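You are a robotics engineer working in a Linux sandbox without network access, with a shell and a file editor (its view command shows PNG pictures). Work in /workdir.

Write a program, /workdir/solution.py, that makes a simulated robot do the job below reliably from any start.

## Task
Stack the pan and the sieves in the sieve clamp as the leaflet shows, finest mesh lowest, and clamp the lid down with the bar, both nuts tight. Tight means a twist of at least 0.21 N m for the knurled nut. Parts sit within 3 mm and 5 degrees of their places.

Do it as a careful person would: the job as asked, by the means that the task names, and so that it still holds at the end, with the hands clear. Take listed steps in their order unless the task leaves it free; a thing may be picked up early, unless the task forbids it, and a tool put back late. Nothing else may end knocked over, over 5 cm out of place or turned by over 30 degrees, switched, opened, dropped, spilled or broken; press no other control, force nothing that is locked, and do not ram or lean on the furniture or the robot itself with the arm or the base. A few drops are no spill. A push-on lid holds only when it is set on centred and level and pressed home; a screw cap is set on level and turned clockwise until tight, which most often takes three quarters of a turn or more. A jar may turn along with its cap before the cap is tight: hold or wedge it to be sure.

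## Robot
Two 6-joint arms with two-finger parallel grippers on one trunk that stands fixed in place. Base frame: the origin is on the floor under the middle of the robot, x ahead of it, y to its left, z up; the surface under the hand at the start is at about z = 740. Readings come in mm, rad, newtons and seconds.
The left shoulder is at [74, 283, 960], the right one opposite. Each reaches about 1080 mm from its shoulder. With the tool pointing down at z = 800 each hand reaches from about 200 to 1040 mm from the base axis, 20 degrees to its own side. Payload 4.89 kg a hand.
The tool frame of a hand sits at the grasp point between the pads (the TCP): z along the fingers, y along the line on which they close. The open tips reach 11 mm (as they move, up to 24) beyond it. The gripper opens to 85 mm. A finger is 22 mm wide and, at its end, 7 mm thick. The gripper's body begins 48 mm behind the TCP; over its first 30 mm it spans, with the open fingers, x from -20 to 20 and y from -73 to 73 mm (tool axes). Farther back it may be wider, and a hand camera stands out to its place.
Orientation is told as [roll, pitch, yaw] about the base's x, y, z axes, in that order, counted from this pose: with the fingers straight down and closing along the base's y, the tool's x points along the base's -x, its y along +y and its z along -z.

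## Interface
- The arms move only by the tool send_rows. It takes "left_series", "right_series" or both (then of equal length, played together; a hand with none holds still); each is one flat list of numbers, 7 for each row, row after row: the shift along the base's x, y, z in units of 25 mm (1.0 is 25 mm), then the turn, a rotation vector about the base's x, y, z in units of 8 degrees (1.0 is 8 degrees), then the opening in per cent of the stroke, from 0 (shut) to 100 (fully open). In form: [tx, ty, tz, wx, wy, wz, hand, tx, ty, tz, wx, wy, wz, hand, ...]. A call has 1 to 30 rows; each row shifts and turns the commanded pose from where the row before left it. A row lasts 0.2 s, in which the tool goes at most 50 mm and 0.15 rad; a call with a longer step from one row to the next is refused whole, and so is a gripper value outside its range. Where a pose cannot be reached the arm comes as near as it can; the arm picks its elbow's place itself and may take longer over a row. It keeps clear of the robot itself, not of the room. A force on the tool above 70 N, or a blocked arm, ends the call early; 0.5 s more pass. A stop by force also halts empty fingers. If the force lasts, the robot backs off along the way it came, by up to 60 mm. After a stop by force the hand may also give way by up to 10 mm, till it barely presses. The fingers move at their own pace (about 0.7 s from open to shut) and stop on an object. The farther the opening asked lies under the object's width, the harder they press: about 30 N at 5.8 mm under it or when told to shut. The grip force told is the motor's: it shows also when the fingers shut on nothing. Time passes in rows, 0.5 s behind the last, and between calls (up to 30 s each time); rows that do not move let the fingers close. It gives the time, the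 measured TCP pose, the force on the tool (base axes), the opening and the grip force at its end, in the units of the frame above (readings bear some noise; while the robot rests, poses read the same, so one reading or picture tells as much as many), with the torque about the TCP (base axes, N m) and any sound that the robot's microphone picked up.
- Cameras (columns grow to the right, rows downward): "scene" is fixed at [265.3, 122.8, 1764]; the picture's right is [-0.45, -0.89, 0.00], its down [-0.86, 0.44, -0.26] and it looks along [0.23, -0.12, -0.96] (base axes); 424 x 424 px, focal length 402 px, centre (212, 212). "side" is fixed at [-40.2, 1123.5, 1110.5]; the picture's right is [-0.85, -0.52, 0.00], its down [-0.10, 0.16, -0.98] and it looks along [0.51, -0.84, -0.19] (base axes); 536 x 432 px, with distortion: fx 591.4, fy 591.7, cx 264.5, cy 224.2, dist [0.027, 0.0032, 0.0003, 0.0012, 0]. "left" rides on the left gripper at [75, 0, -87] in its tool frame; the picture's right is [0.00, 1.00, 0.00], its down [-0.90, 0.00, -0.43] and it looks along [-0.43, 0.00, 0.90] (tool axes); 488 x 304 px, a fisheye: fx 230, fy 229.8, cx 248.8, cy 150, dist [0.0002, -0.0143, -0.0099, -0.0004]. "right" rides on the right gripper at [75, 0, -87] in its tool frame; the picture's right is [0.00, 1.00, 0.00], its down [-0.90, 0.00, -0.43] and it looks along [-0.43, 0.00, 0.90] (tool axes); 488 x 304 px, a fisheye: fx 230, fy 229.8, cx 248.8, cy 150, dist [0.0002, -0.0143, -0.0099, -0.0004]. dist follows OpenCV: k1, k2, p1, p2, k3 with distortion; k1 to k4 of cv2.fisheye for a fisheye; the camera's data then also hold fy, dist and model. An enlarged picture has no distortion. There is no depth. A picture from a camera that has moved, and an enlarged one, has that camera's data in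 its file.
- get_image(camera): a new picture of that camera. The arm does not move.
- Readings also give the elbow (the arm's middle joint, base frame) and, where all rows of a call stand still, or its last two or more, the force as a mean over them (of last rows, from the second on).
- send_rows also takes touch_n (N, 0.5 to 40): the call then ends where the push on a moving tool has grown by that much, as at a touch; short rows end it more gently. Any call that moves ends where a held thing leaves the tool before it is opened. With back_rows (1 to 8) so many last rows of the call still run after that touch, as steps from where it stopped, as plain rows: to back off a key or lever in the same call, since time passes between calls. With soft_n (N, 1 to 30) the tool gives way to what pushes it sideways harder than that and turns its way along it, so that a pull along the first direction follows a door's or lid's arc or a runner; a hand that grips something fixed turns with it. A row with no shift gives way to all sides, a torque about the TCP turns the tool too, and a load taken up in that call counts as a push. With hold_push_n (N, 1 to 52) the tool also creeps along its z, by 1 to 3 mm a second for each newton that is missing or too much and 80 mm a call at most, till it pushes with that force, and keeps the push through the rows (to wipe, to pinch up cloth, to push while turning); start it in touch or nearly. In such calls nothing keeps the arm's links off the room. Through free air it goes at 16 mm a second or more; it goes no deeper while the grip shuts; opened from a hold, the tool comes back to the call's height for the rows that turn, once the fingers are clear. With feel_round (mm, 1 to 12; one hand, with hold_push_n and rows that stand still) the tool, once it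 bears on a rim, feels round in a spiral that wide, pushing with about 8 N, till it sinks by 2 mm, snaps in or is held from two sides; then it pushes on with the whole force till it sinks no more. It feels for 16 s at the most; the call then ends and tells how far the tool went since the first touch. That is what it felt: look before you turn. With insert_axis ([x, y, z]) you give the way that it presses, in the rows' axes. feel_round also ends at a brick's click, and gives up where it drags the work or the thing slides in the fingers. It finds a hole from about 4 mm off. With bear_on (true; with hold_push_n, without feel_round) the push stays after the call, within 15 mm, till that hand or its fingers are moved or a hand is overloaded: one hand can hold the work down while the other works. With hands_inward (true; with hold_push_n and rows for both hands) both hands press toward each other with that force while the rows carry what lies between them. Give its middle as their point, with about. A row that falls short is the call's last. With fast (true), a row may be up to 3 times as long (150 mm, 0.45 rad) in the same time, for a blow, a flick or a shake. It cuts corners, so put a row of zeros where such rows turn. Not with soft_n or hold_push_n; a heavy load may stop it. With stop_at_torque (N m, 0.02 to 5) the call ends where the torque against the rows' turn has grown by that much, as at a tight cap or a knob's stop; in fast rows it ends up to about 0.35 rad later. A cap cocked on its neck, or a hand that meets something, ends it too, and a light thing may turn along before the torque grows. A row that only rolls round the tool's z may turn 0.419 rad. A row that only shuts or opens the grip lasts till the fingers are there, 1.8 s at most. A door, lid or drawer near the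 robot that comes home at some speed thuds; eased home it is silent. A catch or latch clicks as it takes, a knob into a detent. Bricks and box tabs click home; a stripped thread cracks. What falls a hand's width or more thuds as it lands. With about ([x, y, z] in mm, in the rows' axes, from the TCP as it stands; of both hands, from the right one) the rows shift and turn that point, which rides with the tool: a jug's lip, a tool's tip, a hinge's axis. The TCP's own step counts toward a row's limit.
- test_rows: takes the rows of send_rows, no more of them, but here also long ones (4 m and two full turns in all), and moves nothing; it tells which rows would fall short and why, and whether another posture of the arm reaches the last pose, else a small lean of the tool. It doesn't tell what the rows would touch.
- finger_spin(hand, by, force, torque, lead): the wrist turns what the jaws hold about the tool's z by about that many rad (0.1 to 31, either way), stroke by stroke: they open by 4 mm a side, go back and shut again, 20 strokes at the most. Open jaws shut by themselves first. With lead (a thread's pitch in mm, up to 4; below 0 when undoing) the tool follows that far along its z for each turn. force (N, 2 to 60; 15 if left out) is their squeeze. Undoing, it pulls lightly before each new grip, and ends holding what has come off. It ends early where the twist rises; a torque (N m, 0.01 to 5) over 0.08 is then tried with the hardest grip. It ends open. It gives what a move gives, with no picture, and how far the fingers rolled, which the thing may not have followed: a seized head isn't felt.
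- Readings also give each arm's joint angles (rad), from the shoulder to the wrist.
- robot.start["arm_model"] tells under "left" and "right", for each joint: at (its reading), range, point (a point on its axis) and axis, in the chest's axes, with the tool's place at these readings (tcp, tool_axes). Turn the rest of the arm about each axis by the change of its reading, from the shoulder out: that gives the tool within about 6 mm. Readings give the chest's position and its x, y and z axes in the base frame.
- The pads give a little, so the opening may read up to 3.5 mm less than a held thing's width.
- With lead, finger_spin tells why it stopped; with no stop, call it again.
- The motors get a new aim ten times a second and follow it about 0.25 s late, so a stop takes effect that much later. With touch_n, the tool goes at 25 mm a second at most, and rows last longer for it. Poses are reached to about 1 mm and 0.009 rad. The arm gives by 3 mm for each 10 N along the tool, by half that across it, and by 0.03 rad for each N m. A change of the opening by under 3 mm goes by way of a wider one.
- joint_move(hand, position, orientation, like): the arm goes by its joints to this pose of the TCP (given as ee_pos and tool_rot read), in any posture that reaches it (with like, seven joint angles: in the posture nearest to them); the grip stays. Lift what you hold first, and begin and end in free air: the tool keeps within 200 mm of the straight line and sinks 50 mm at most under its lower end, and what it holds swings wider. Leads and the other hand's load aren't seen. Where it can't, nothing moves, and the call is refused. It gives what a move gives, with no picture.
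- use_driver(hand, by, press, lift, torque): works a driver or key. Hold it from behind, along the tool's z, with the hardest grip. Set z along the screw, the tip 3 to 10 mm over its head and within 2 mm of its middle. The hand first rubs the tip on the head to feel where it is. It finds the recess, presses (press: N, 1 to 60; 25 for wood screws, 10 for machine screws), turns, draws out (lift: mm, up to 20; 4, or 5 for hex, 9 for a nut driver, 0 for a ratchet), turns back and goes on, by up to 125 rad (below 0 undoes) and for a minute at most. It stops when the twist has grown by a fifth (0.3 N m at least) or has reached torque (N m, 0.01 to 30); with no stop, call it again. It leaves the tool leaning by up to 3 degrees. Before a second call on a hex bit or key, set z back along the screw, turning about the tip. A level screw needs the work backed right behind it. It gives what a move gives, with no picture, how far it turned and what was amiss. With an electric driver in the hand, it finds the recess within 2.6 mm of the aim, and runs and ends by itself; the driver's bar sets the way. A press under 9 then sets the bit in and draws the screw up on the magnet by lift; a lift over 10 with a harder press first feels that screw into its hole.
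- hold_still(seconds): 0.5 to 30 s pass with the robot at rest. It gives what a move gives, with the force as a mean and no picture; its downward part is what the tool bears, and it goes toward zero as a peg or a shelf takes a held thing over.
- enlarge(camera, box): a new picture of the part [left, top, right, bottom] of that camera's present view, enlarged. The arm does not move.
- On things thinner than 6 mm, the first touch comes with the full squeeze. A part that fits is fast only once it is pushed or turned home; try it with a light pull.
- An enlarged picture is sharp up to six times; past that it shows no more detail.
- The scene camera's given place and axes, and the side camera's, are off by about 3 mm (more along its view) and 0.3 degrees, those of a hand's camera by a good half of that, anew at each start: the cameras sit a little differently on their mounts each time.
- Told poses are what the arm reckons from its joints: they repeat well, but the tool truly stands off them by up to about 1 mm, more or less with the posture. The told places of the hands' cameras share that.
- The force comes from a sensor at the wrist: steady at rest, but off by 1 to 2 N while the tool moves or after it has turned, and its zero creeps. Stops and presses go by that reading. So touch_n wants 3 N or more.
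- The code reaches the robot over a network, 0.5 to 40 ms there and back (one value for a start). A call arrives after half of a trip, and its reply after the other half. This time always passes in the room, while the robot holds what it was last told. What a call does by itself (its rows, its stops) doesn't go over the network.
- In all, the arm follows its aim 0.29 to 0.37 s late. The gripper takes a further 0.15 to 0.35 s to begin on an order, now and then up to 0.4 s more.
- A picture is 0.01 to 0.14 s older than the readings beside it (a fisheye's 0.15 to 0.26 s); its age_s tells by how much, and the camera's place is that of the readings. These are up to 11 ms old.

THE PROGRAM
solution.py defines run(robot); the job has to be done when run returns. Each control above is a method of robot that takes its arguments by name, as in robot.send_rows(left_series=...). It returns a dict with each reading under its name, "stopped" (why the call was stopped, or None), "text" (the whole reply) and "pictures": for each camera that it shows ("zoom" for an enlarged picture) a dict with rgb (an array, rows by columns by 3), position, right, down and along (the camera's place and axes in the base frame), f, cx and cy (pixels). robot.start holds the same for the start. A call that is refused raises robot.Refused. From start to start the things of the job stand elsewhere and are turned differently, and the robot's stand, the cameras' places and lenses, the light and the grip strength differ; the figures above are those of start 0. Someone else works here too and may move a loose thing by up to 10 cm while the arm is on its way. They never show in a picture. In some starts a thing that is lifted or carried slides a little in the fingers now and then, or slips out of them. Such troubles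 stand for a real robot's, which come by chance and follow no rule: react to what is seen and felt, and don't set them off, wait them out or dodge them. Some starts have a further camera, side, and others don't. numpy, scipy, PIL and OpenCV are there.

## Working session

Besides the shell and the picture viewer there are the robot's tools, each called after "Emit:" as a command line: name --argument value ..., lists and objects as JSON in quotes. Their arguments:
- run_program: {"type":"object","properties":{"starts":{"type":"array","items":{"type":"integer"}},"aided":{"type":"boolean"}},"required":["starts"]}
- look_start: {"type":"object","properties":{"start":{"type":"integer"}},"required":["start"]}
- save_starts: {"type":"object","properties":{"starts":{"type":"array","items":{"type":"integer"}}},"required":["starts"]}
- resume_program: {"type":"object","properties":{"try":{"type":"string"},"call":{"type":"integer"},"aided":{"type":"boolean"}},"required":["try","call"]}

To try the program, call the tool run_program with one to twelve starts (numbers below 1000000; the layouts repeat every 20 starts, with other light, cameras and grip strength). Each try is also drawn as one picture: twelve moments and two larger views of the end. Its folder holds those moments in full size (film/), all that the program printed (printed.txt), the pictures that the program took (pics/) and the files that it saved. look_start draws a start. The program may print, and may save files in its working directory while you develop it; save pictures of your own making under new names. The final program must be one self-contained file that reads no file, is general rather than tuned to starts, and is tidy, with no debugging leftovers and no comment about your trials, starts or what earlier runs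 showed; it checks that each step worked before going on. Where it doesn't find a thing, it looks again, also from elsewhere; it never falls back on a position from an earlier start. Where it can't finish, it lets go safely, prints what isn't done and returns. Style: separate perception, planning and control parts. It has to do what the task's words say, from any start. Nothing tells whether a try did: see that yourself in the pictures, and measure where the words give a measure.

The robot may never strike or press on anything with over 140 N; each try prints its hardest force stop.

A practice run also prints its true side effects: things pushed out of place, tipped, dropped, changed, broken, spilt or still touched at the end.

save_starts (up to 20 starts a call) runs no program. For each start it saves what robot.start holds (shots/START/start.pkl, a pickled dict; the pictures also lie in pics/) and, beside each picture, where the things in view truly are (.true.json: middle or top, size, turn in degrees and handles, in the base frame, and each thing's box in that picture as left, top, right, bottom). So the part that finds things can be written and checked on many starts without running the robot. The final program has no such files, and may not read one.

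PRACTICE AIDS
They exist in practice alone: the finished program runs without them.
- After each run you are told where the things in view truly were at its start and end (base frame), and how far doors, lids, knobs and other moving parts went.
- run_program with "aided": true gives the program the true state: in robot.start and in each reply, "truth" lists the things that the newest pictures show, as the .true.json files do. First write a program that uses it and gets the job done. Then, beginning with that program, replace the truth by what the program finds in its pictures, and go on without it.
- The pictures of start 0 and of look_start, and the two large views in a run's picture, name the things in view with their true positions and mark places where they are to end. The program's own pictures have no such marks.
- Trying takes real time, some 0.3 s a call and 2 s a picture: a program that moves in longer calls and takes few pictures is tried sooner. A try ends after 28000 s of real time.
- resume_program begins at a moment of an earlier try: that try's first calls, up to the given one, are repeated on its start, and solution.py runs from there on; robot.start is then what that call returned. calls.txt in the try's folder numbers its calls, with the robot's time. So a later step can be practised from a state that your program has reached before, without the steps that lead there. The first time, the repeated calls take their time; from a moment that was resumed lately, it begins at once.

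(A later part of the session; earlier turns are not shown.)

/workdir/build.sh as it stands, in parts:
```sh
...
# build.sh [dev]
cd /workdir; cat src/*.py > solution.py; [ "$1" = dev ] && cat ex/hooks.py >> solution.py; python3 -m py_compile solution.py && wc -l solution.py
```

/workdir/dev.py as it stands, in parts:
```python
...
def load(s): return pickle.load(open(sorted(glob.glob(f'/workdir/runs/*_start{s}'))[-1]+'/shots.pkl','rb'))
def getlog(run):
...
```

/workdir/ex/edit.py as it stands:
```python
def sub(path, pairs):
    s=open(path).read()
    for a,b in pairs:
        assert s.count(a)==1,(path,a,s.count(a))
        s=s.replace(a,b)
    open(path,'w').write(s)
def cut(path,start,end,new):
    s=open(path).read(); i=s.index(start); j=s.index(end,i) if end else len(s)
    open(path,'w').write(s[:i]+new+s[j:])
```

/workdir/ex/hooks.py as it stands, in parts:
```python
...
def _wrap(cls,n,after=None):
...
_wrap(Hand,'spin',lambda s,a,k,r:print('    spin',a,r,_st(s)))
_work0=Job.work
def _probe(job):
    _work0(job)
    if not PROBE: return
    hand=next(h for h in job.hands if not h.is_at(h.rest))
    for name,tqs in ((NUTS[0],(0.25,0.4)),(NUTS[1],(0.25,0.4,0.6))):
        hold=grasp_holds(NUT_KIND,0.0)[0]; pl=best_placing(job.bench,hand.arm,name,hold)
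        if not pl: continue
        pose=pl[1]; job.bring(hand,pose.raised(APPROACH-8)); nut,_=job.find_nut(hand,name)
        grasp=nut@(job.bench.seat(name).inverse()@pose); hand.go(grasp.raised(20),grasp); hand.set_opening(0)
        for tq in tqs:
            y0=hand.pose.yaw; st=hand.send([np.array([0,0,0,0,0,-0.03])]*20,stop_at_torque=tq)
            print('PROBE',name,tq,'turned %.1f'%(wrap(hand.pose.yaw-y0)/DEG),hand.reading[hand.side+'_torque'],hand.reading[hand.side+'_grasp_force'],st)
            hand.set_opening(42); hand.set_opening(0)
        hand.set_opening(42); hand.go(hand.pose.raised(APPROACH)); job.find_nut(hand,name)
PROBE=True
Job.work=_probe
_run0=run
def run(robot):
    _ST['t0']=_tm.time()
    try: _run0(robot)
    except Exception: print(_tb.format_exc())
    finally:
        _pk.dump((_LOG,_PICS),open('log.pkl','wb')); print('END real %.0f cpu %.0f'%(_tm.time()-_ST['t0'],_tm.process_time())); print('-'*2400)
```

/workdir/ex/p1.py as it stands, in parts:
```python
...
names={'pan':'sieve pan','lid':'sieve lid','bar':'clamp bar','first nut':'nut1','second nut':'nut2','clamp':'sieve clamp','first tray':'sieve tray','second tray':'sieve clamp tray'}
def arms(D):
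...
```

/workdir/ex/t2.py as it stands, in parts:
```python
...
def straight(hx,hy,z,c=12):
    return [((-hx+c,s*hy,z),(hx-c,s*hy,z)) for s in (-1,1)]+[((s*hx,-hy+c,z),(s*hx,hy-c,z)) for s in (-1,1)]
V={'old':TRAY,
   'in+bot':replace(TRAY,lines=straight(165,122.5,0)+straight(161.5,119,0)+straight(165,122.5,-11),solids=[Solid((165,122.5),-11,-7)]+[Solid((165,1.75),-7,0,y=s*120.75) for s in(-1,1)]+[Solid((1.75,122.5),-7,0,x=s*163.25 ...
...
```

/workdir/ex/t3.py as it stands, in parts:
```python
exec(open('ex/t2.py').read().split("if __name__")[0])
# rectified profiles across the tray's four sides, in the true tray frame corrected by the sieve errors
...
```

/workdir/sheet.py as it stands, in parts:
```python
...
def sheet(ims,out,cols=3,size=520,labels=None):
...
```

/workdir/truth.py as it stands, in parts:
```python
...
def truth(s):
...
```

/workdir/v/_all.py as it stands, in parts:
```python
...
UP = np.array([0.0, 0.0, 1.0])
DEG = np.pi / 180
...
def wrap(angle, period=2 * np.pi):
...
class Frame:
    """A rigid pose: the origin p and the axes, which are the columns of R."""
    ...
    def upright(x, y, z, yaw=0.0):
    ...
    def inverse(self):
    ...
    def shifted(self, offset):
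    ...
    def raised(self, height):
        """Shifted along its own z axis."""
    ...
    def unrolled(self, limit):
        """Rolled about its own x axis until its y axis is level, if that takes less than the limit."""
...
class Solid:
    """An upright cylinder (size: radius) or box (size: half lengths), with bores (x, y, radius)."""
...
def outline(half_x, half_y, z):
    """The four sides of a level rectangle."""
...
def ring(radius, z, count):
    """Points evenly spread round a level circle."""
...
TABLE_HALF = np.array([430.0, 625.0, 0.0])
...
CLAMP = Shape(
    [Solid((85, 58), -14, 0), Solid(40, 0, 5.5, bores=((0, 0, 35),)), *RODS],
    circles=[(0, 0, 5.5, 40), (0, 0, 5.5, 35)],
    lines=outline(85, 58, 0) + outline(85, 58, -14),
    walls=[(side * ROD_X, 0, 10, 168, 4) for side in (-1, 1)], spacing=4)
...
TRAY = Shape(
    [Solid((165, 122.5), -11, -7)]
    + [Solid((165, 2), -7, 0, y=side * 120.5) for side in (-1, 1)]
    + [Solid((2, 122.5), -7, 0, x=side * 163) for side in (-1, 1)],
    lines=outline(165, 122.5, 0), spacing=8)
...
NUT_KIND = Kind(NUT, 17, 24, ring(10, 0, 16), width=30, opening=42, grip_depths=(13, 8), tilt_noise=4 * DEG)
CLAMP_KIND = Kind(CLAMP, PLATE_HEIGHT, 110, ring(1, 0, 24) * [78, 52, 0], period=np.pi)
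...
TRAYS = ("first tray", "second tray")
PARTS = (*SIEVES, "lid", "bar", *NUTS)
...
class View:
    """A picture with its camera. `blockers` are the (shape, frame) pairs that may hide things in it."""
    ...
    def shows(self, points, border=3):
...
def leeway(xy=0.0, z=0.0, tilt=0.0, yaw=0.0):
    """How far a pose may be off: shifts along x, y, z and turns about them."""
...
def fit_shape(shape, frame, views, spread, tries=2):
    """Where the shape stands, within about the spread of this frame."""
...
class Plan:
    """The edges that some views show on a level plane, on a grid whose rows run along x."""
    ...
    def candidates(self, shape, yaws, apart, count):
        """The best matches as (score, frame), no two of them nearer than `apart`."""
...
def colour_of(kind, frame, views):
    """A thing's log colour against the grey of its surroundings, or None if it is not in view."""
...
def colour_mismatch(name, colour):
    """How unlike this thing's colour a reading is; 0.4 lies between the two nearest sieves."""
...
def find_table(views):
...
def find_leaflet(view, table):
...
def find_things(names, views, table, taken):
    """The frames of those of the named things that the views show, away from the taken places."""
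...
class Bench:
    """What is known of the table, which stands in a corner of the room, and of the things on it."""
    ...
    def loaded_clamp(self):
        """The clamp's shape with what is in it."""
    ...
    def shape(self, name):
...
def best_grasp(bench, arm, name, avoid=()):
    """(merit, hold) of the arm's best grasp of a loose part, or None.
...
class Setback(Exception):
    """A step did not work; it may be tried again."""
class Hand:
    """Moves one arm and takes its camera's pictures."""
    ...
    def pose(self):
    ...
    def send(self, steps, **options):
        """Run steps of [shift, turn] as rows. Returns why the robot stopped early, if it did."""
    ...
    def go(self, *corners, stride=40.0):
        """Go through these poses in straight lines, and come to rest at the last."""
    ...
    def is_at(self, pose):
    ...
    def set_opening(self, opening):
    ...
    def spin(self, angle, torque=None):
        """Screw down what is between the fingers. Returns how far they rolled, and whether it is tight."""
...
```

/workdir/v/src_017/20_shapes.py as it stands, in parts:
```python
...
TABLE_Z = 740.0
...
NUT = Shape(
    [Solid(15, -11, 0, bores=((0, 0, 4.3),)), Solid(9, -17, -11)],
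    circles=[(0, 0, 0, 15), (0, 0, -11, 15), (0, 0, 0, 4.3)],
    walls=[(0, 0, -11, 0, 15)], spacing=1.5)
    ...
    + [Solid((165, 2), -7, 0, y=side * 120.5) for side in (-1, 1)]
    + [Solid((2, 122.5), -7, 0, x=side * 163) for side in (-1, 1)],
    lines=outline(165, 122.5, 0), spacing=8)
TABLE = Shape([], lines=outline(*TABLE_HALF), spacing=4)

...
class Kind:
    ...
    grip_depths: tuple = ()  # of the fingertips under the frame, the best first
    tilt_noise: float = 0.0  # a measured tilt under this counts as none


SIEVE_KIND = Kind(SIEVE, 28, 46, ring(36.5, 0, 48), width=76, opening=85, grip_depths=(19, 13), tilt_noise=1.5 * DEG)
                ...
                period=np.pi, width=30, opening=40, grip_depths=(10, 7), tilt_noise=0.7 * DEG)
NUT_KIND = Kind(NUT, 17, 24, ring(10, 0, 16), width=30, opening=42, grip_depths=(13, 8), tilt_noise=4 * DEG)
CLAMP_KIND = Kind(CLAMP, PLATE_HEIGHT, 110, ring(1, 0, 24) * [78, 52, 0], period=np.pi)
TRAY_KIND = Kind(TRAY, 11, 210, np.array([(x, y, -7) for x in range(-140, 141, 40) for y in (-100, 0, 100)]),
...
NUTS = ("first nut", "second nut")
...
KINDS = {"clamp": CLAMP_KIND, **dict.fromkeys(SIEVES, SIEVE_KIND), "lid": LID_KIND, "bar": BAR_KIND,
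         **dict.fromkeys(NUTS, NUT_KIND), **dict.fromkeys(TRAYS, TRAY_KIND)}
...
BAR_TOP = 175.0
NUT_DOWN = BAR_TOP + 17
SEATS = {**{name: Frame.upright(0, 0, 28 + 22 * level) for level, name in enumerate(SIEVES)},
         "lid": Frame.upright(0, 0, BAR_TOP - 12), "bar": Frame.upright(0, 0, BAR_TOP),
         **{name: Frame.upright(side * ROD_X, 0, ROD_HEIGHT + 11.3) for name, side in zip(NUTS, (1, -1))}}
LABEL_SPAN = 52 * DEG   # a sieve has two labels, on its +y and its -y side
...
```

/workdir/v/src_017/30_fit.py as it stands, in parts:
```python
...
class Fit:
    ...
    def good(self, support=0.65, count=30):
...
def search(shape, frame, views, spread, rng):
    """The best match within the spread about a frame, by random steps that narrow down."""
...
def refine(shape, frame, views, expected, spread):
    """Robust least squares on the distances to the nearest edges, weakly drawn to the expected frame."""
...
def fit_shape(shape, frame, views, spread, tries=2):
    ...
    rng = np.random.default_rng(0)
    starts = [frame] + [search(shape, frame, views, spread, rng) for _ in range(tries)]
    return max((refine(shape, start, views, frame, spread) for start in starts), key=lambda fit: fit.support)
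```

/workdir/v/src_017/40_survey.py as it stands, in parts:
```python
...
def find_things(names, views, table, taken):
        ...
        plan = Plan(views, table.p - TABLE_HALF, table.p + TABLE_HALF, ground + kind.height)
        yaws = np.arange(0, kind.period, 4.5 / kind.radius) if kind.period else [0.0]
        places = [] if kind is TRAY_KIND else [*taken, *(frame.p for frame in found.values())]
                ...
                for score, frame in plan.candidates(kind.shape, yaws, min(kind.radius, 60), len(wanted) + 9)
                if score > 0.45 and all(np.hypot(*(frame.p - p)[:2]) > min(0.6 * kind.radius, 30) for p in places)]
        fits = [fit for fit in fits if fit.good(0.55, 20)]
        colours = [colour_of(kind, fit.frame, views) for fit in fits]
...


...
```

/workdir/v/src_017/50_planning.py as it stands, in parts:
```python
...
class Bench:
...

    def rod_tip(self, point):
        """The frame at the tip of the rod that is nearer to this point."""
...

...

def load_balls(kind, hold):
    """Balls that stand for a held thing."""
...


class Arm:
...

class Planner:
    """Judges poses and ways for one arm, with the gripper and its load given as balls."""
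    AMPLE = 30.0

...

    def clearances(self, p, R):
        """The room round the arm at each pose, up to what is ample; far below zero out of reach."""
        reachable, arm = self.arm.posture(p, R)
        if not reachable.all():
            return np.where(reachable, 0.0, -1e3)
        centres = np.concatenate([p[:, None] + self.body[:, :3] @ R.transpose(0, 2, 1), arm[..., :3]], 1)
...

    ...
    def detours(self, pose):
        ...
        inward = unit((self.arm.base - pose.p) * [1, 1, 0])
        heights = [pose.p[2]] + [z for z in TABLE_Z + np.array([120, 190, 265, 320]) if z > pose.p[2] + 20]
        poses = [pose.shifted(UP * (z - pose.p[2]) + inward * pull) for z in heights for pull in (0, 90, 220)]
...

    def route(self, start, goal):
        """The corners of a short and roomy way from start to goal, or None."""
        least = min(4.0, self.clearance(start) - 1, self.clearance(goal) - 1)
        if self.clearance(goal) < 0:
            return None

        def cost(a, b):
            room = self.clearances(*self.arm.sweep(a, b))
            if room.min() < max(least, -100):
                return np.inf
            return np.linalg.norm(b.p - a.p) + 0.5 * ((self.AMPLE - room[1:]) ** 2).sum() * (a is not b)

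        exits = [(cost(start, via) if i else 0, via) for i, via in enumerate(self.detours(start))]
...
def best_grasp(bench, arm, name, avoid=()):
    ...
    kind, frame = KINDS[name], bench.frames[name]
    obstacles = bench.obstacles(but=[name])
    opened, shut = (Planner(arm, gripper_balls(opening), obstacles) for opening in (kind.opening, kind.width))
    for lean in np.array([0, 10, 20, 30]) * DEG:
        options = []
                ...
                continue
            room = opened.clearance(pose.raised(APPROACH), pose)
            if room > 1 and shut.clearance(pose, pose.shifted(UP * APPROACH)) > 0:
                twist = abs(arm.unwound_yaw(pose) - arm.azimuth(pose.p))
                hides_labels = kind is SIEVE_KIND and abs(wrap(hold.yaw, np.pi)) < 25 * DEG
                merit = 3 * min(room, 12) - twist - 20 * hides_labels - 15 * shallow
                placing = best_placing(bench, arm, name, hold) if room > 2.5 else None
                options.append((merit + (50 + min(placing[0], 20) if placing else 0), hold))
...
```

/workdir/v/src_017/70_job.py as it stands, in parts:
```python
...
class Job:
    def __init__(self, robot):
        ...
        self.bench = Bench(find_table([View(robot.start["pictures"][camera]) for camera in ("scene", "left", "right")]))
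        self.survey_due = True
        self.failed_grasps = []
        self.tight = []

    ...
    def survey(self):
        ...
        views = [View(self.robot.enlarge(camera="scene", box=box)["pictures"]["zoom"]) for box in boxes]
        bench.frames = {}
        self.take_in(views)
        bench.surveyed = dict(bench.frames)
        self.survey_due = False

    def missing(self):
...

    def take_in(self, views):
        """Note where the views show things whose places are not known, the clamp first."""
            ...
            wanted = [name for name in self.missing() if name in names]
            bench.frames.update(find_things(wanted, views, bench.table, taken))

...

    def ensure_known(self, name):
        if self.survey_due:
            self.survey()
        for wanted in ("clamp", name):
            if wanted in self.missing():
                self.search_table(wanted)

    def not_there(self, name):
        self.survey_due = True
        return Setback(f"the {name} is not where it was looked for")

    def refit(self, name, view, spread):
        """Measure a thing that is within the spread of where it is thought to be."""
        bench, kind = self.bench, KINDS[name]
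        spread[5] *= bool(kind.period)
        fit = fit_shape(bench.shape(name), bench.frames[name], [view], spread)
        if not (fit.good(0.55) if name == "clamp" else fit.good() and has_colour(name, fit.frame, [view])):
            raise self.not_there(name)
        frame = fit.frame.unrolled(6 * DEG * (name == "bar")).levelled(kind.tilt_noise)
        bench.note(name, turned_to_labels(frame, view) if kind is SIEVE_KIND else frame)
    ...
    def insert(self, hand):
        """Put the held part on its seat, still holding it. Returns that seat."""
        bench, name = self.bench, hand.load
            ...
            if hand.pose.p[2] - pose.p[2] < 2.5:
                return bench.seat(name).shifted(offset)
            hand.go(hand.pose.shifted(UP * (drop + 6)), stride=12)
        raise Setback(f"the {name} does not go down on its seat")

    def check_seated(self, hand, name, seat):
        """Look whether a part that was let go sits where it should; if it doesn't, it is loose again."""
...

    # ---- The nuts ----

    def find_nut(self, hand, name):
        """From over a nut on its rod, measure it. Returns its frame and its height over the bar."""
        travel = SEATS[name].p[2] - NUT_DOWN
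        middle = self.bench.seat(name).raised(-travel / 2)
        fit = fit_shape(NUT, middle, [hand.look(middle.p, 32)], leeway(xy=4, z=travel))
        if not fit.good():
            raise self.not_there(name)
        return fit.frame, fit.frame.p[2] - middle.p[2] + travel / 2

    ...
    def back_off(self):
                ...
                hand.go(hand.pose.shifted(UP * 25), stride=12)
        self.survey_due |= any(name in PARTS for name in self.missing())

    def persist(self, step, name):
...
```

View /workdir/v/a.png

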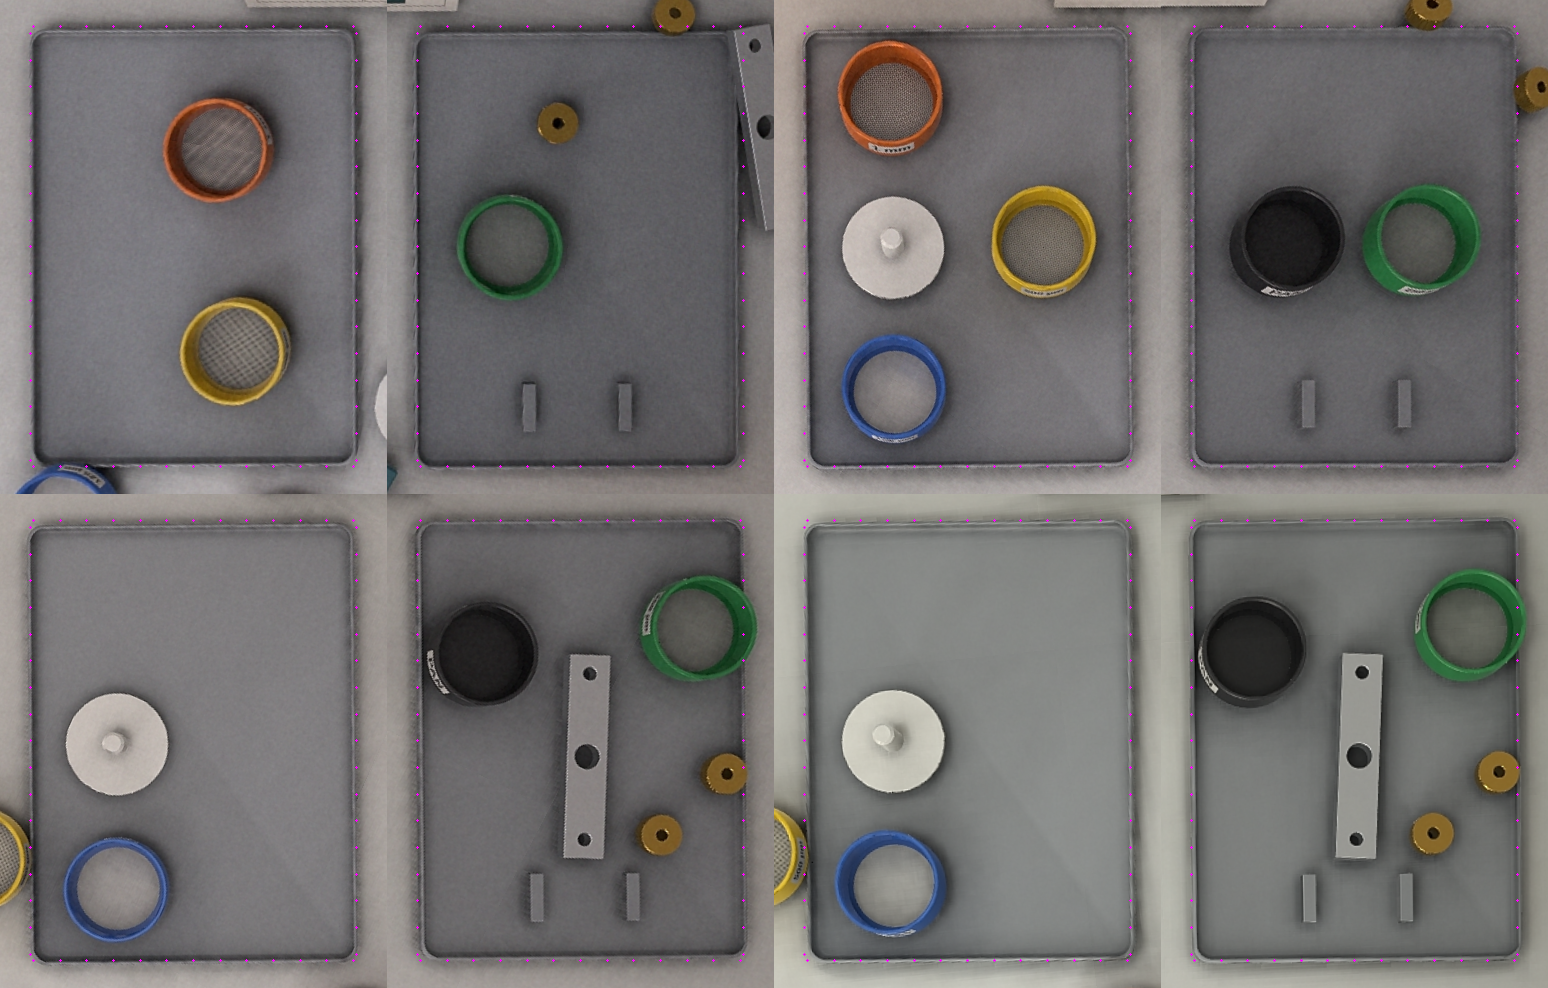

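```bash
cd /workdir && python3 - <<'E'
s=open('ex/t2.py').read()
i=s.index("V={'old'"); j=s.index("def one")
s=s[:i]+'''def mk(hx,hy,extra=[]):
    return replace(TRAY,lines=straight(hx,hy,0)+extra,solids=[])
V={'i2':mk(163,120.5),'i3':mk(162,119.5),'i4':mk(161,118.5),'i5':mk(160,117.5),'i6':mk(159,116.5),
   'i4+o':mk(161,118.5,straight(164,121.5,0)), 'i5+o':mk(160,117.5,straight(163.5,121,0))}
'''+s[j:]
open('ex/t2.py','w').write(s)
E
time python3 ex/t2.py
```

```text
missing []
found mean [ 2.69 -3.56  0.03  0.  ] std [2.09 2.85 0.32 0.  ] pct [ 5.35  6.91  8.04 10.34]
i2 mean [ 1.28 -2.74  0.05  0.87] std [1.7  2.72 0.33 0.09] pct [3.89 6.05 6.94 7.75]
i3 mean [ 1.37 -2.43  0.04  0.87] std [1.84 3.42 0.27 0.09] pct [ 3.37  6.3   8.1  10.31]
i4 mean [ 0.81 -1.79  0.05  0.93] std [2.01 2.71 0.31 0.07] pct [3.06 4.71 5.2  9.31]
i5 mean [ 0.1  -1.87  0.02  0.89] std [2.4  2.18 0.34 0.08] pct [3.4  5.09 5.42 6.2 ]
i6 mean [-0.69 -1.56  0.07  0.84] std [2.85 3.16 0.32 0.08] pct [ 4.23  5.46  6.1  12.33]
i4+o mean [ 1.53 -2.63  0.06  0.8 ] std [1.47 2.76 0.3  0.1 ] pct [3.32 6.03 7.15 7.94]
i5+o mean [ 0.87 -2.41  0.06  0.82] std [1.96 2.64 0.32 0.08] pct [ 3.47  5.29  6.1  10.24]
real	2m23.563s
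user	3m59.477s
sys	0m6.830s
```

```bash
cd /workdir && cat > ex/t4.py <<'E'
exec(open('dev.py').read())
L,P=getlog('017_start126')
idx=[i for i,p in enumerate(P) if p['rgb'].shape[:2]==(424,424)]
print(idx[:40])
T=truth(6); print(T['sieve clamp'])
table=find_table([View(P[idx[0]])])
views=[View(P[i]) for i in idx[12:21]]
kind=CLAMP_KIND
b=Bench(table); b.stacked=list(PARTS[:8])
for sh in (CLAMP,b.loaded_clamp()):
    plan=Plan(views,table.p-TABLE_HALF,table.p+TABLE_HALF,758.)
    for sc,f in plan.candidates(sh,np.arange(0,np.pi,4.5/110),60,3):
        fit=fit_shape(sh,f,views,leeway(xy=12,yaw=0.05),1)
        print(round(sc,2),f.p,round(f.yaw/DEG),fit.frame.p,round(fit.support,2),fit.count,colour_mismatch('clamp',colour_of(kind,fit.frame,views)))
c=np.array([690,61,800.]); ims=[v.rgb for v in views if v.shows(c[None],-40)[0]]
sheet(ims,'v/a.png',2,500,list('abcd')[:len(ims)])
E
python3 ex/t4.py
```

```text
[4, 7, 8, 9, 10, 11, 12, 13, 14, 15, 16, 74, 75, 76, 77, 78, 79, 80, 81, 82, 83, 86, 87, 88, 89, 90, 91, 92, 93, 94, 95, 103, 104, 105, 106, 107, 108, 109, 110, 111]
{'name': 'sieve clamp', 'centre': [690.0, 62.0, 843.0], 'size': [170.0, 116.0, 206.0], 'yaw': -90.0, 'tilt': 0, 'foot_top_z': [740.0, 946.0], 'box': [27, 157, 134, 256]}
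0.56 [676.  65. 758.] 89 [685.65  64.2  758.  ] 0.52 501 0.013636622896626331
0.31 [586. 349. 758.] 91 [584.54 357.19 758.  ] 0.27 619 1.0094915563401783
0.31 [704. 137. 758.] 0 [709.67 138.44 758.  ] 0.33 500 1.0391968822172732
0.61 [676.  65. 758.] 89 [685.49  64.47 758.  ] 0.58 393 0.013983245151984784
0.36 [670.  -5. 758.] 91 [657.35 -21.94 758.  ] 0.35 392 1.039734206938566
0.36 [586. 349. 758.] 91 [584.54 357.22 758.  ] 0.35 472 1.0094900356144076
```

View /workdir/v/a.png

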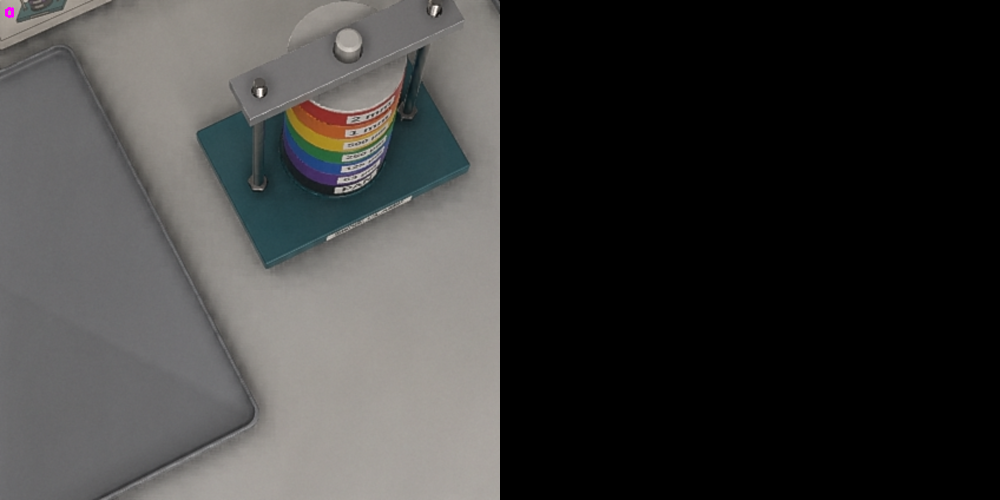

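```bash
cd /workdir && python3 - <<'E'
import sys; sys.path.insert(0,'ex')
from edit import *
sub('src/20_shapes.py',[
('''    + [Solid((2, 122.5), -7, 0, x=side * 163) for side in (-1, 1)],
    lines=outline(165, 122.5, 0), spacing=8)''',
'''    + [Solid((2, 122.5), -7, 0, x=side * 163) for side in (-1, 1)]
    + [Solid((18, 5), -7, 2, x=-119, y=side * 36) for side in (-1, 1)],
    lines=outline(160.5, 118, 0), spacing=8)'''),
('''    tilt_noise: float = 0.0  # a measured tilt under this counts as none
''','''    tilt_noise: float = 0.0  # a measured tilt under this counts as none
    least_support: float = 0.55  # of a fit in the scene camera's pictures
'''),
('''ring(1, 0, 24) * [78, 52, 0], period=np.pi)''','''ring(1, 0, 24) * [78, 52, 0], period=np.pi, least_support=0.42)'''),
('width=30, opening=42, grip_depths=(13, 8)','width=30, opening=40, grip_depths=(13, 8)'),
])
sub('src/30_fit.py',[
('''    starts = [frame] + [search(shape, frame, views, spread, rng) for _ in range(tries)]
    return max((refine(shape, start, views, frame, spread) for start in starts), key=lambda fit: fit.support)
''','''    starts = [frame] + [search(shape, frame, views, spread, rng) for _ in range(tries)]
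    fits = [refine(shape, start, views, frame, spread) for start in starts]
    return max(fits, key=lambda fit: fit.support + 0.04 * (fit is fits[0]))
''')])
sub('src/40_survey.py',[
('np.arange(0, kind.period, 4.5 / kind.radius) if kind.period else [0.0]','np.arange(-kind.period / 2, kind.period / 2, 4.5 / kind.radius) if kind.period else [0.0]'),
('if score > 0.45 and all(','if score > kind.least_support - 0.1 and all('),
('fit.good(0.55, 20)]','fit.good(kind.least_support, 20)]'),
])
sub('src/50_planning.py',[
('''    def rod_tip(self, point):''','''    def is_seated(self, name):
        """Whether a part lies on its seat; a nut may be anywhere along the thread."""
        error = self.seat(name).inverse() @ self.frames[name]
        below = error.p[2] - np.clip(error.p[2], -NUT_TRAVEL * (name in NUTS), 0)
        return np.linalg.norm([*error.p[:2], below]) < 3 and error.tilt < 4 * DEG

    def rod_tip(self, point):'''),
('''def load_balls(kind, hold):''','''def closing_balls(kind):
    """Balls that fill what the gripper sweeps as it shuts on a thing, and a margin inside its pads."""
    shut = gripper_balls(kind.width)
    inside = shut - np.outer(np.sign(shut[:, 1]), [0, 7, 0, 0])
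    return np.vstack([gripper_balls(kind.opening), shut, inside[inside[:, 3] < 4]])


def load_balls(kind, hold):'''),
('''np.array([120, 190, 265, 320]) if z > pose.p[2] + 20]''','''np.array([120, 180, 235, 275, 320]) if z > pose.p[2] + 15]'''),
('''        least = min(4.0, self.clearance(start) - 1, self.clearance(goal) - 1)
        if self.clearance(goal) < 0:
            return None

        def cost(a, b):
            room = self.clearances(*self.arm.sweep(a, b))
            if room.min() < max(least, -100):
                return np.inf
            return np.linalg.norm(b.p - a.p) + 0.5 * ((self.AMPLE - room[1:]) ** 2).sum() * (a is not b)
''','''        rooms = [self.clearance(start), self.clearance(goal)]
        least = min([5.0] + [room for room in rooms if room > OUT_OF_REACH]) - 1
        if rooms[1] < 0:
            return None

        def cost(a, b):
            p, R = self.arm.sweep(a, b)
            room = self.clearances(p[1:], R[1:])
            if room.min() < least:
                return np.inf
            return np.linalg.norm(b.p - a.p) + 0.5 * ((self.AMPLE - room) ** 2).sum()
'''),
('''far below zero out of reach."""''','''far below zero out of reach."""'''),
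('return np.where(reachable, 0.0, -1e3)','return np.where(reachable, 0.0, OUT_OF_REACH)'),
('''class Planner:
''','''OUT_OF_REACH = -1e4


class Planner:
'''),
('''    obstacles = bench.obstacles(but=[name])
    opened, shut = (Planner(arm, gripper_balls(opening), obstacles) for opening in (kind.opening, kind.width))
''','''    planner = Planner(arm, closing_balls(kind), bench.obstacles(but=[name]))
'''),
('''            room = opened.clearance(pose.raised(APPROACH), pose)
            if room > 1 and shut.clearance(pose, pose.shifted(UP * APPROACH)) > 0:
''','''            room = planner.clearance(pose.raised(APPROACH), pose)
            if room > 0.5 and planner.clearance(pose, pose.shifted(UP * APPROACH)) > 0:
'''),
('''if room > 2.5 else None''','''if room > 1.5 else None'''),
])
sub('src/20_shapes.py',[
('''NUT_DOWN = BAR_TOP + 17
''','''NUT_TRAVEL = 7.3
'''),
('ROD_HEIGHT + 11.3)','BAR_TOP + 17 + NUT_TRAVEL)')])
sub('src/70_job.py',[
('''        self.survey_due = True
        self.failed_grasps = []
        self.tight''','''        self.doubted = {"clamp"}    # things that are to be looked for anew
        self.failed_grasps = []
        self.tight'''),
('''        bench.frames = {}
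        self.take_in(views)
        bench.surveyed = dict(bench.frames)
        self.survey_due = False
''','''        bench.frames = {} if "clamp" in self.doubted else {"clamp": bench.frames["clamp"]}
        sought = self.missing()
        self.take_in(views)
        bench.surveyed = {name: bench.frames[name] for name in sought if name in bench.frames}
        self.doubted.clear()
'''),
('''    def ensure_known(self, name):
        if self.survey_due:
            self.survey()
        for wanted in ("clamp", name):
            if wanted in self.missing():
                self.search_table(wanted)

    def not_there(self, name):
        self.survey_due = True
''','''    def search_seat(self, name):
        """Look whether a missing part lies in the clamp."""
        self.bench.frames[name] = self.bench.seat(name)
        try:
            self.inspect(name)
        except Setback:
            del self.bench.frames[name]
            self.doubted.discard(name)

    def ensure_known(self, name):
        if self.doubted:
            self.survey()
        for wanted, look in (("clamp", self.search_table), (name, self.search_seat), (name, self.search_table)):
            if wanted in self.missing():
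                look(wanted)

    def not_there(self, name):
        self.doubted.add(name)
'''),
('fit.frame.unrolled(6 * DEG * (name == "bar"))','fit.frame.unrolled(8 * DEG * (name == "bar"))'),
('''        bench, kind = self.bench, KINDS[name]
        self.failed_grasps = []
        for hand in self.hands:
''','''        bench, kind = self.bench, KINDS[name]
        self.failed_grasps = []
        if bench.frames[name].p[2] > TABLE_Z + 45:
            raise Setback(f"the {name} cannot be grasped where it lies in the clamp")
        for hand in self.hands:
'''),
('''            self.survey_due = True
            raise Setback(f"something lies''','''            self.doubted.add(name)
            raise Setback(f"something lies'''),
('''        """Put the held part on its seat, still holding it. Returns that seat."""''','''        """Put the held part on its seat, still holding it."""'''),
('''                return bench.seat(name).shifted(offset)
''','''                return
'''),
('''        self.survey_due |= any(name in PARTS for name in self.missing())
''','''        self.doubted.update(name for name in self.missing() if name in PARTS)
'''),
('''        travel = SEATS[name].p[2] - NUT_DOWN
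        middle = self.bench.seat(name).raised(-travel / 2)
        fit = fit_shape(NUT, middle, [hand.look(middle.p, 32)], leeway(xy=4, z=travel))
''','''        middle = self.bench.seat(name).raised(-NUT_TRAVEL / 2)
        fit = fit_shape(NUT, middle, [hand.look(middle.p, 32)], leeway(xy=4, z=NUT_TRAVEL))
'''),
('fit.frame.p[2] - middle.p[2] + travel / 2','fit.frame.p[2] - middle.p[2] + NUT_TRAVEL / 2'),
('''        travel = SEATS[name].p[2] - NUT_DOWN
        hand.spin((travel - 0.3)''','''        hand.spin((NUT_TRAVEL - 0.3)'''),
])
cut('src/70_job.py','    def check_seated','    # ---- The nuts','''    def check_seated(self, hand, name):
        """Look whether a part that was let go sits where it should; if it doesn't, it is loose again."""
        bench = self.bench
        bench.frames[name] = bench.seat(name)
        self.refit(name, hand.look(bench.seat(name).p, KINDS[name].radius + 8), leeway(xy=5, z=6, tilt=0.12, yaw=0.03))
        if not bench.is_seated(name):
            raise Setback(f"the {name} sits askew")

    def fetch(self, name):
        """Get a part into a hand in a way that suits its seat. Returns that hand."""
        hand = next((hand for hand in self.hands if hand.load == name), None)
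        for _ in range(4):
            hand = hand or self.pick(name)
            if best_placing(self.bench, hand.arm, name, hand.hold):
                return hand
            self.set_aside(hand)
            hand = None
        raise Setback(f"the {name} could not be taken in a way that suits its seat")

    def install(self, name):
        bench = self.bench
        self.ensure_known(name)
        if not (name in bench.frames and bench.is_seated(name)):
            hand = self.fetch(name)
            self.insert(hand)
            if name in NUTS:
                self.run_down(hand, name)
            else:
                self.release(hand)
                self.check_seated(hand, name)
        bench.frames.pop(name, None)
        bench.stacked.append(name)

''')
E
grep -n "survey_due\|NUT_DOWN" src/*.py; cat ex/d1.py | head -30; ls ex
```

```text
exec(open('dev.py').read())
exec(open('ex/p1.py').read().split("if __name__")[0].split('\n',1)[1])
D=pickle.load(open('shots/6/start.pkl','rb')); A=arms(D)
for s in (102,101):
    S=load(s); T=truth(s-100); t0=time.time()
    tb=find_table([View(S[i]) for i in (4,1,3)]); B=Bench(tb); B.leaflet=find_leaflet(View(S[4]),tb)
    for n in ('clamp','bar',*NUTS,*TRAYS):
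        t=T[names.get(n,n)]; z=t['foot_top_z'][0] if not t['tilt'] else t['centre'][2]-t['size'][2]/2
        B.frames[n]=Frame.upright(*t['centre'][:2],z+KINDS[n].height,t['yaw']*DEG+(n in TRAYS)*np.pi/2)
    B.stacked=[*SIEVES,'lid']
    print(s,[best_grasp(B,a,'bar') for a in A.values()])
    for a in A.values():
        t0=time.time(); r=best_drag(B,a,'bar',list(A.values())); print(r and (r[0].p,r[0].yaw/DEG,r[1]),time.time()-t0)
base.py
base2.py
bundle.py
d1.py
edit.py
hooks.py
lab.py
leaf.py
m1.py
p1.py
pads.py
s1.py
s2.py
sum.py
t1.py
t2.py
t3.py
t4.py
top.py
tr.py
```

```bash
cd /workdir && python3 - <<'E'
import sys; sys.path.insert(0,'ex')
from edit import *
cut('src/50_planning.py','    def is_seated','    def rod_tip','''    def is_seated(self, name):
        """Whether a part lies on its seat; a nut may be anywhere along the thread."""
        error = self.seat(name).inverse() @ self.frames[name]
        if name in NUTS:
            return np.linalg.norm(error.p + UP * NUT_TRAVEL / 2) < 8 and error.tilt < 8 * DEG
        return np.linalg.norm(error.p) < 3 and error.tilt < 4 * DEG

''')
sub('src/70_job.py',[
('''        self.failed_grasps = []
        self.tight''','''        self.misleading = []        # places at which the scene camera showed what was not there
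        self.failed_grasps = []
        self.tight'''),
('''        self.take_in(views)
        bench.surveyed''','''        self.take_in(views, self.misleading)
        bench.surveyed'''),
('def take_in(self, views):','def take_in(self, views, barred=()):'),
('''find_things(wanted, views, bench.table, taken))''','''find_things(wanted, views, bench.table, [*taken, *barred]))'''),
('''        self.doubted.add(name)
        return Setback''','''        self.doubted.add(name)
        if name in self.bench.surveyed:
            self.misleading.append(self.bench.surveyed[name].p)
        return Setback'''),
])
cut('ex/hooks.py','_work0=Job.work','_run0=run','''_work0=Job.work
_pic0=Hand.picture
def _picture(self,box):
    reply=self.robot.enlarge(camera=self.side,box=[int(side) for side in box]); _ST['truth']=reply.get('truth'); return reply['pictures']['zoom']
Hand.picture=_picture
def _nuts():
    T=_ST.get('truth') or []
    if isinstance(T,dict): T=T.get('things',T)
    try: return [(t['centre'],t['yaw'],t['tilt']) for t in T if 'nut' in t['name'] or t['name']=='sieve clamp']
    except Exception: return str(T)[:300]
_wrap(Job,'find_nut',lambda s,a,k,r:print('TRUE',_nuts()) if _ST.get('truth') else None)
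def _probe(job):
    _work0(job)
    if not PROBE: return
    hand=next(h for h in job.hands if not h.is_at(h.rest))
    for name,sgn in ((NUTS[0],-1),(NUTS[1],-1),(NUTS[0],1)):
        hold=grasp_holds(NUT_KIND,0.0)[0]; pl=best_placing(job.bench,hand.arm,name,hold)
        if not pl: continue
        pose=pl[1]; job.bring(hand,pose.raised(APPROACH-8)); nut,_=job.find_nut(hand,name); n0=_nuts()
        grasp=nut@(job.bench.seat(name).inverse()@pose); hand.go(grasp.raised(20),grasp); tq=[hand.reading[hand.side+'_torque'][2]]; hand.set_opening(0)
        tq.append(hand.reading[hand.side+'_torque'][2])
        for k in range(6):
            hand.send([np.array([0,0,0,0,0,sgn*0.015*(1+k)])]); tq.append(hand.reading[hand.side+'_torque'][2])
        g=hand.reading[hand.side+'_grasp_force']
        hand.set_opening(42); hand.go(hand.pose.raised(APPROACH)); job.find_nut(hand,name)
        print('PROBE',name,sgn,g,tq,n0,'->',_nuts())
PROBE=True
Job.work=_probe
''')
E
cat ex/p1.py | head -50; ./build.sh dev
```

```text
exec(open('dev.py').read())
names={'pan':'sieve pan','lid':'sieve lid','bar':'clamp bar','first nut':'nut1','second nut':'nut2','clamp':'sieve clamp','first tray':'sieve tray','second tray':'sieve clamp tray'}
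def arms(D):
    chest=Frame(np.array(D['chest position']),np.array(D['chest axes']).T)
    return {h:Arm(D['arm_model'][h],chest) for h in ('left','right')}
if __name__=='__main__':
  D=pickle.load(open('shots/6/start.pkl','rb')); A=arms(D)
  for h,a in A.items():
    print(vars(a)); T=toolframe(D,h); ok,b=a.posture(T.p[None],T.R[None]); print(ok,b[0,6],D[h+'_elbow'])
  T=toolframe({'right_ee_pos':(756.4,-368.4,917.2),'right_tool_rot':[0.045,-0.248,1.293]},'right')
  ok,b=A['right'].posture(T.p[None],T.R[None]); print(ok,b[0,:,1]-b[0,:,3])
  for s in range(100,120):
    S=load(s); T=truth(s-100); t0=time.time()
    tb=find_table([View(S[i]) for i in (4,1,3)]); B=Bench(tb); B.leaflet=find_leaflet(View(S[4]),tb)
    for n in KINDS:
        t=T[names.get(n,n)]; z=t['foot_top_z'][0] if not t['tilt'] else t['centre'][2]-t['size'][2]/2
        B.frames[n]=Frame.upright(*t['centre'][:2],z+KINDS[n].height,t['yaw']*DEG)
    out=[]
    for n in PARTS:
        r={h:best_grasp(B,a,n) for h,a in A.items()}; out.append('/'.join('-' if v is None else f'{v[0]:.0f}' for v in r.values()))
        B.frames.pop(n); B.stacked.append(n)
    print(s,' '.join(out),'t %.1f'%(time.time()-t0))
1636 solution.py
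```

```bash
cd /workdir && cat > ex/p2.py <<'E'
exec(open('ex/p1.py').read().split("if __name__")[0])
from multiprocessing import Pool
cv2.setNumThreads(1)
D=pickle.load(open('shots/6/start.pkl','rb')); A=arms(D)
def one(s):
    S=load(s); T=truth(s-100); t0=time.time()
    tb=find_table([View(S[i]) for i in (4,1,3)]); B=Bench(tb); B.leaflet=find_leaflet(View(S[4]),tb)
    for n in KINDS:
        t=T[names.get(n,n)]; z=t['foot_top_z'][0] if not t['tilt'] else t['centre'][2]-t['size'][2]/2
        B.frames[n]=Frame.upright(*t['centre'][:2],z+KINDS[n].height,wrap(t['yaw']*DEG+(n in TRAYS)*np.pi/2,np.pi))
    out=[]
    for n in PARTS:
        r=[g for a in A.values() if (g:=best_grasp(B,a,n))]
        if r:
            m,h=max(r,key=lambda g:g[0]); out.append(f'{m:.0f}'+('s' if abs(h.p[2]-grasp_holds(KINDS[n])[0].p[2])>1 else '')+('L' if h.tilt>.05 else ''))
        else: out.append('---')
        B.frames.pop(n); B.stacked.append(n)
    return f'{s} '+' '.join(f'{o:>5}' for o in out)+' t %.1f'%(time.time()-t0)
print('\n'.join(Pool(2).map(one,range(100,120))))
E
python3 ex/p2.py
```

```text
100   103   103   76s   102   106   85s   106   106   106   106   105 t 11.7
101   104   104   103   103   106   106   106   106  -12s   106   66s t 9.6
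102   103    36   100   103   105   1sL   106   106   ---   106   106 t 9.9
103   103   103   100   103   105   105   106   106   64s   63s   106 t 10.2
104   103   104    88   104   105   105   106   106   63s   106   106 t 12.1
105   103   102   102   103    98    93   106   106   67s   105   106 t 13.5
106   104   104    99   104   105   105   106   106   106   61s   66s t 11.2
107   103   100   103   104   105   101   105   106   62s   103   105 t 13.8
108   102   102   100   104    96   105   88s   106    76   105    87 t 11.1
109   103   77s    92   103   105    84   105   106    76   106   106 t 14.3
110   104    97    99   103   106   106   105   106   59s   106   102 t 11.6
111   103    94   100   103   105   106   105   106    98   62s   106 t 9.5
112   103   103   104   104    90   105   106   106   105   105   106 t 10.9
113   102   103   100   103    91   106   106   106   106    81   106 t 9.2
114   103   103   101   104   105   105   105   106    76   106   69s t 10.4
115   102   104   103   104   90s  83sL   106   106   105   63s    87 t 8.1
116    86   103    99   103   105   106   106   106   106   106   106 t 10.4
117   102   102   103   77s   105    94   105    90    82    77   106 t 11.7
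118   103   103   103    94   105   105   106   106   105   106    98 t 9.3
119   103   102   103   104   100   100   106   106    80   106   105 t 11.5
```

```bash
cd /workdir && cp -r src v/src_018
```

```text
(no output)
```

Emit:
run_program --starts '[134,136,137,138,139,153,146,152,140,143,144,121]' --aided true

```text
start 134: the program ran to its end; ended at 1004 s after 343 calls; force stops 0; side effects: none; picture: runs/018_start134/film.png
truly, at the start (base frame, mm): sieve clamp middle [580.0, -98.0, 843.0], turned -143.0 degrees; sieve pan middle [772.0, -134.0, 754.0], turned -102.0 degrees; purple sieve middle [586.0, 55.0, 754.0], turned 179.0 degrees; blue sieve middle [573.0, 304.0, 758.0], turned -92.0 degrees; green sieve middle [742.0, 4.0, 754.0], turned 176.0 degrees; yellow sieve middle [680.0, 162.0, 758.0], turned 129.0 degrees; orange sieve middle [788.0, 297.0, 758.0], turned -92.0 degrees; red sieve middle [569.0, 192.0, 758.0], turned -92.0 degrees; sieve lid middle [681.0, 300.0, 761.0], turned -92.0 degrees; clamp bar middle [531.0, -289.0, 757.0], turned -94.0 degrees; knurled nut middle [638.0, -384.0, 752.0], turned 139.0 degrees; knurled nut middle [645.0, -440.0, 753.0], turned -31.0 degrees; sieve clamp tray middle [695.0, -330.0, 746.0], turned -90.0 degrees; sieve tray middle [679.0, 244.0, 745.0], turned -92.0 degrees
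truly, at the end (base frame, mm): sieve clamp middle [580.0, -98.0, 843.0], turned -143.0 degrees; sieve pan middle [580.0, -98.0, 772.0], turned -144.0 degrees; purple sieve middle [580.0, -98.0, 794.0], turned -144.0 degrees; blue sieve middle [580.0, -99.0, 816.0], turned -145.0 degrees; green sieve middle [580.0, -99.0, 838.0], turned -144.0 degrees; yellow sieve middle [581.0, -98.0, 860.0], turned -145.0 degrees; orange sieve middle [580.0, -98.0, 882.0], turned -145.0 degrees; red sieve middle [580.0, -98.0, 904.0], turned -144.0 degrees; sieve lid middle [579.0, -99.0, 929.0], turned -150.0 degrees; clamp bar middle [579.0, -98.0, 927.0], turned 37.0 degrees; knurled nut middle [530.0, -135.0, 941.0], turned 87.0 degrees; knurled nut middle [629.0, -61.0, 941.0], turned 127.0 degrees
yaw 90 tilt 0.2 F[3.9, -0.6, -1.4] w 42.2 t 1003.8   err [0.8 0.4 0.2]
Done.
END real 1958 cpu 108
--------------------------------------------------------------------------------------------------------------------------------------------------------------------------------------------------------------------------------------------------------------------------------------------------------------------------------------------------------------------------------------------------------------------------------------------------------------------------------------------------------------------------------------------------------------------------------------------------------------------------------------------------------------------------------------------------------------------------------------------------------------------------------------------------------------------------------------------------------------------------------------------------------------------------------------------------------------------------------------------------------------------------------------------------------------------------------------------------------------------------------------------------------------------------------------------------------------------------------------------------------------------------------------------------------------------------------------------------------------------------------------------------------------------------------------------------------------------------------------------------------------------------------------------------------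----------------------------------------------------------------------------------------------------------------------------------------------------------------------------------------------------------------------------------------------------------------------------------------------------------------------------------------------------------------------------------------------------------------------------------------------------------------------------------------------------------------------------------------------------------------------------------------------------------------------------------------------------------------------------------------------------------------------------------------------------------------------------------------------------------------------------------------------------------------------------------------------------------------------------------------

start 136: the program ran to its end; ended at 919 s after 316 calls; force stops 0; side effects: none; picture: runs/018_start136/film.png
truly, at the start (base frame, mm): sieve clamp middle [684.0, -178.0, 843.0], turned -95.0 degrees; sieve pan middle [785.0, -408.0, 758.0], turned -7.0 degrees; purple sieve middle [772.0, 48.0, 758.0], turned 150.0 degrees; blue sieve middle [781.0, 272.0, 754.0], turned -112.0 degrees; green sieve middle [623.0, -474.0, 758.0], turned 93.0 degrees; yellow sieve middle [562.0, 76.0, 758.0], turned -139.0 degrees; orange sieve middle [891.0, 166.0, 756.0], turned -23.0 degrees; red sieve middle [546.0, -146.0, 754.0], turned 124.0 degrees; sieve lid middle [690.0, 172.0, 761.0], turned -94.0 degrees; clamp bar middle [454.0, -386.0, 753.0], turned -38.0 degrees; knurled nut middle [794.0, -241.0, 748.0], turned -82.0 degrees; knurled nut middle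 [695.0, -510.0, 752.0], turned 15.0 degrees; sieve clamp tray middle [658.0, -436.0, 746.0], turned -92.0 degrees; sieve tray middle [686.0, 116.0, 745.0], turned -94.0 degrees
truly, at the end (base frame, mm): sieve clamp middle [684.0, -178.0, 843.0], turned -95.0 degrees; sieve pan middle [685.0, -177.0, 772.0], turned -94.0 degrees; purple sieve middle [685.0, -178.0, 794.0], turned 84.0 degrees; blue sieve middle [685.0, -179.0, 816.0], turned -95.0 degrees; green sieve middle [685.0, -179.0, 838.0], turned 85.0 degrees; yellow sieve middle [684.0, -178.0, 860.0], turned -97.0 degrees; orange sieve middle [685.0, -178.0, 882.0], turned -95.0 degrees; red sieve middle [685.0, -179.0, 904.0], turned 86.0 degrees; sieve lid middle [685.0, -178.0, 929.0], turned -99.0 degrees; clamp bar middle [684.0, -178.0, 927.0], turned -95.0 degrees; knurled nut middle [690.0, -116.0, 941.0], turned -62.0 degrees; knurled nut middle [679.0, -240.0, 941.0], turned -18.0 degrees
aw 90 tilt 0.3 F[1.0, -0.7, -2.6] w 42.4 t 919.4   err [ 0.3  0.  -0.7]
Done.
END real 1971 cpu 78
---------------------------------------------------------------------------------------------------------------------------------------------------------------------------------------------------------------------------------------------------------------------------------------------------------------------------------------------------------------------------------------------------------------------------------------------------------------------------------------------------------------------------------------------------------------------------------------------------------------------------------------------------------------------------------------------------------------------------------------------------------------------------------------------------------------------------------------------------------------------------------------------------------------------------------------------------------------------------------------------------------------------------------------------------------------------------------------------------------------------------------------------------------------------------------------------------------------------------------------------------------------------------------------------------------------------------------------------------------------------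---------------------------------------------------------------------------------------------------------------------------------------------------------------------------------------------------------------------------------------------------------------------------------------------------------------------------------------------------------------------------------------------------------------------------------------------------------------------------------------------------------------------------------------------------------------------------------------------------------------------------------------------------------------------------------------------------------------------------------------------------------------------------------------------------------------------------------------------------------------------------------------------------------------------------------------------------------------------------------------------------------------------------------------------------------------------------------------------------------------------------

start 137: the program ran to its end; ended at 978 s after 330 calls; force stops 0; side effects: none; picture: runs/018_start137/film.png
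truly, at the start (base frame, mm): sieve clamp middle [665.0, -80.0, 843.0], turned 13.0 degrees; sieve pan middle [471.0, -122.0, 754.0], turned -75.0 degrees; purple sieve middle [735.0, 199.0, 758.0], turned -67.0 degrees; blue sieve middle [479.0, 21.0, 754.0], turned -85.0 degrees; green sieve middle [759.0, -411.0, 758.0], turned 29.0 degrees; yellow sieve middle [727.0, 71.0, 756.0], turned 32.0 degrees; orange sieve middle [740.0, 308.0, 758.0], turned -176.0 degrees; red sieve middle [520.0, 174.0, 758.0], turned -90.0 degrees; sieve lid middle [527.0, 279.0, 761.0], turned 135.0 degrees; clamp bar middle [505.0, -357.0, 759.0], turned 28.0 degrees; knurled nut middle [792.0, -245.0, 752.0], turned 85.0 degrees; knurled nut middle [367.0, -259.0, 748.0], turned -89.0 degrees; sieve clamp tray middle [642.0, -327.0, 746.0], turned -93.0 degrees; sieve tray middle [628.0, 230.0, 745.0], turned -90.0 degrees
truly, at the end (base frame, mm): sieve clamp middle [665.0, -80.0, 843.0], turned 13.0 degrees; sieve pan middle [665.0, -81.0, 772.0], turned -168.0 degrees; purple sieve middle [665.0, -81.0, 794.0], turned -168.0 degrees; blue sieve middle [665.0, -81.0, 816.0], turned -168.0 degrees; green sieve middle [665.0, -81.0, 838.0], turned 12.0 degrees; yellow sieve middle [665.0, -81.0, 860.0], turned 13.0 degrees; orange sieve middle [664.0, -81.0, 882.0], turned -168.0 degrees; red sieve middle [664.0, -81.0, 904.0], turned 13.0 degrees; sieve lid middle [665.0, -81.0, 929.0], turned 14.0 degrees; clamp bar middle [665.0, -80.0, 927.0], turned 13.0 degrees; knurled nut middle [725.0, -66.0, 941.0], turned 105.0 degrees; knurled nut middle [604.0, -94.0, 941.0], turned -144.0 degrees; sieve clamp tray middle [642.0, -327.0, 746.0], turned -93.0 degrees
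] yaw 90 tilt 0.2 F[-3.0, 5.3, -1.8] w 42.3 t 978.1   err [0.8 0.  0.3]
Done.
END real 2079 cpu 96
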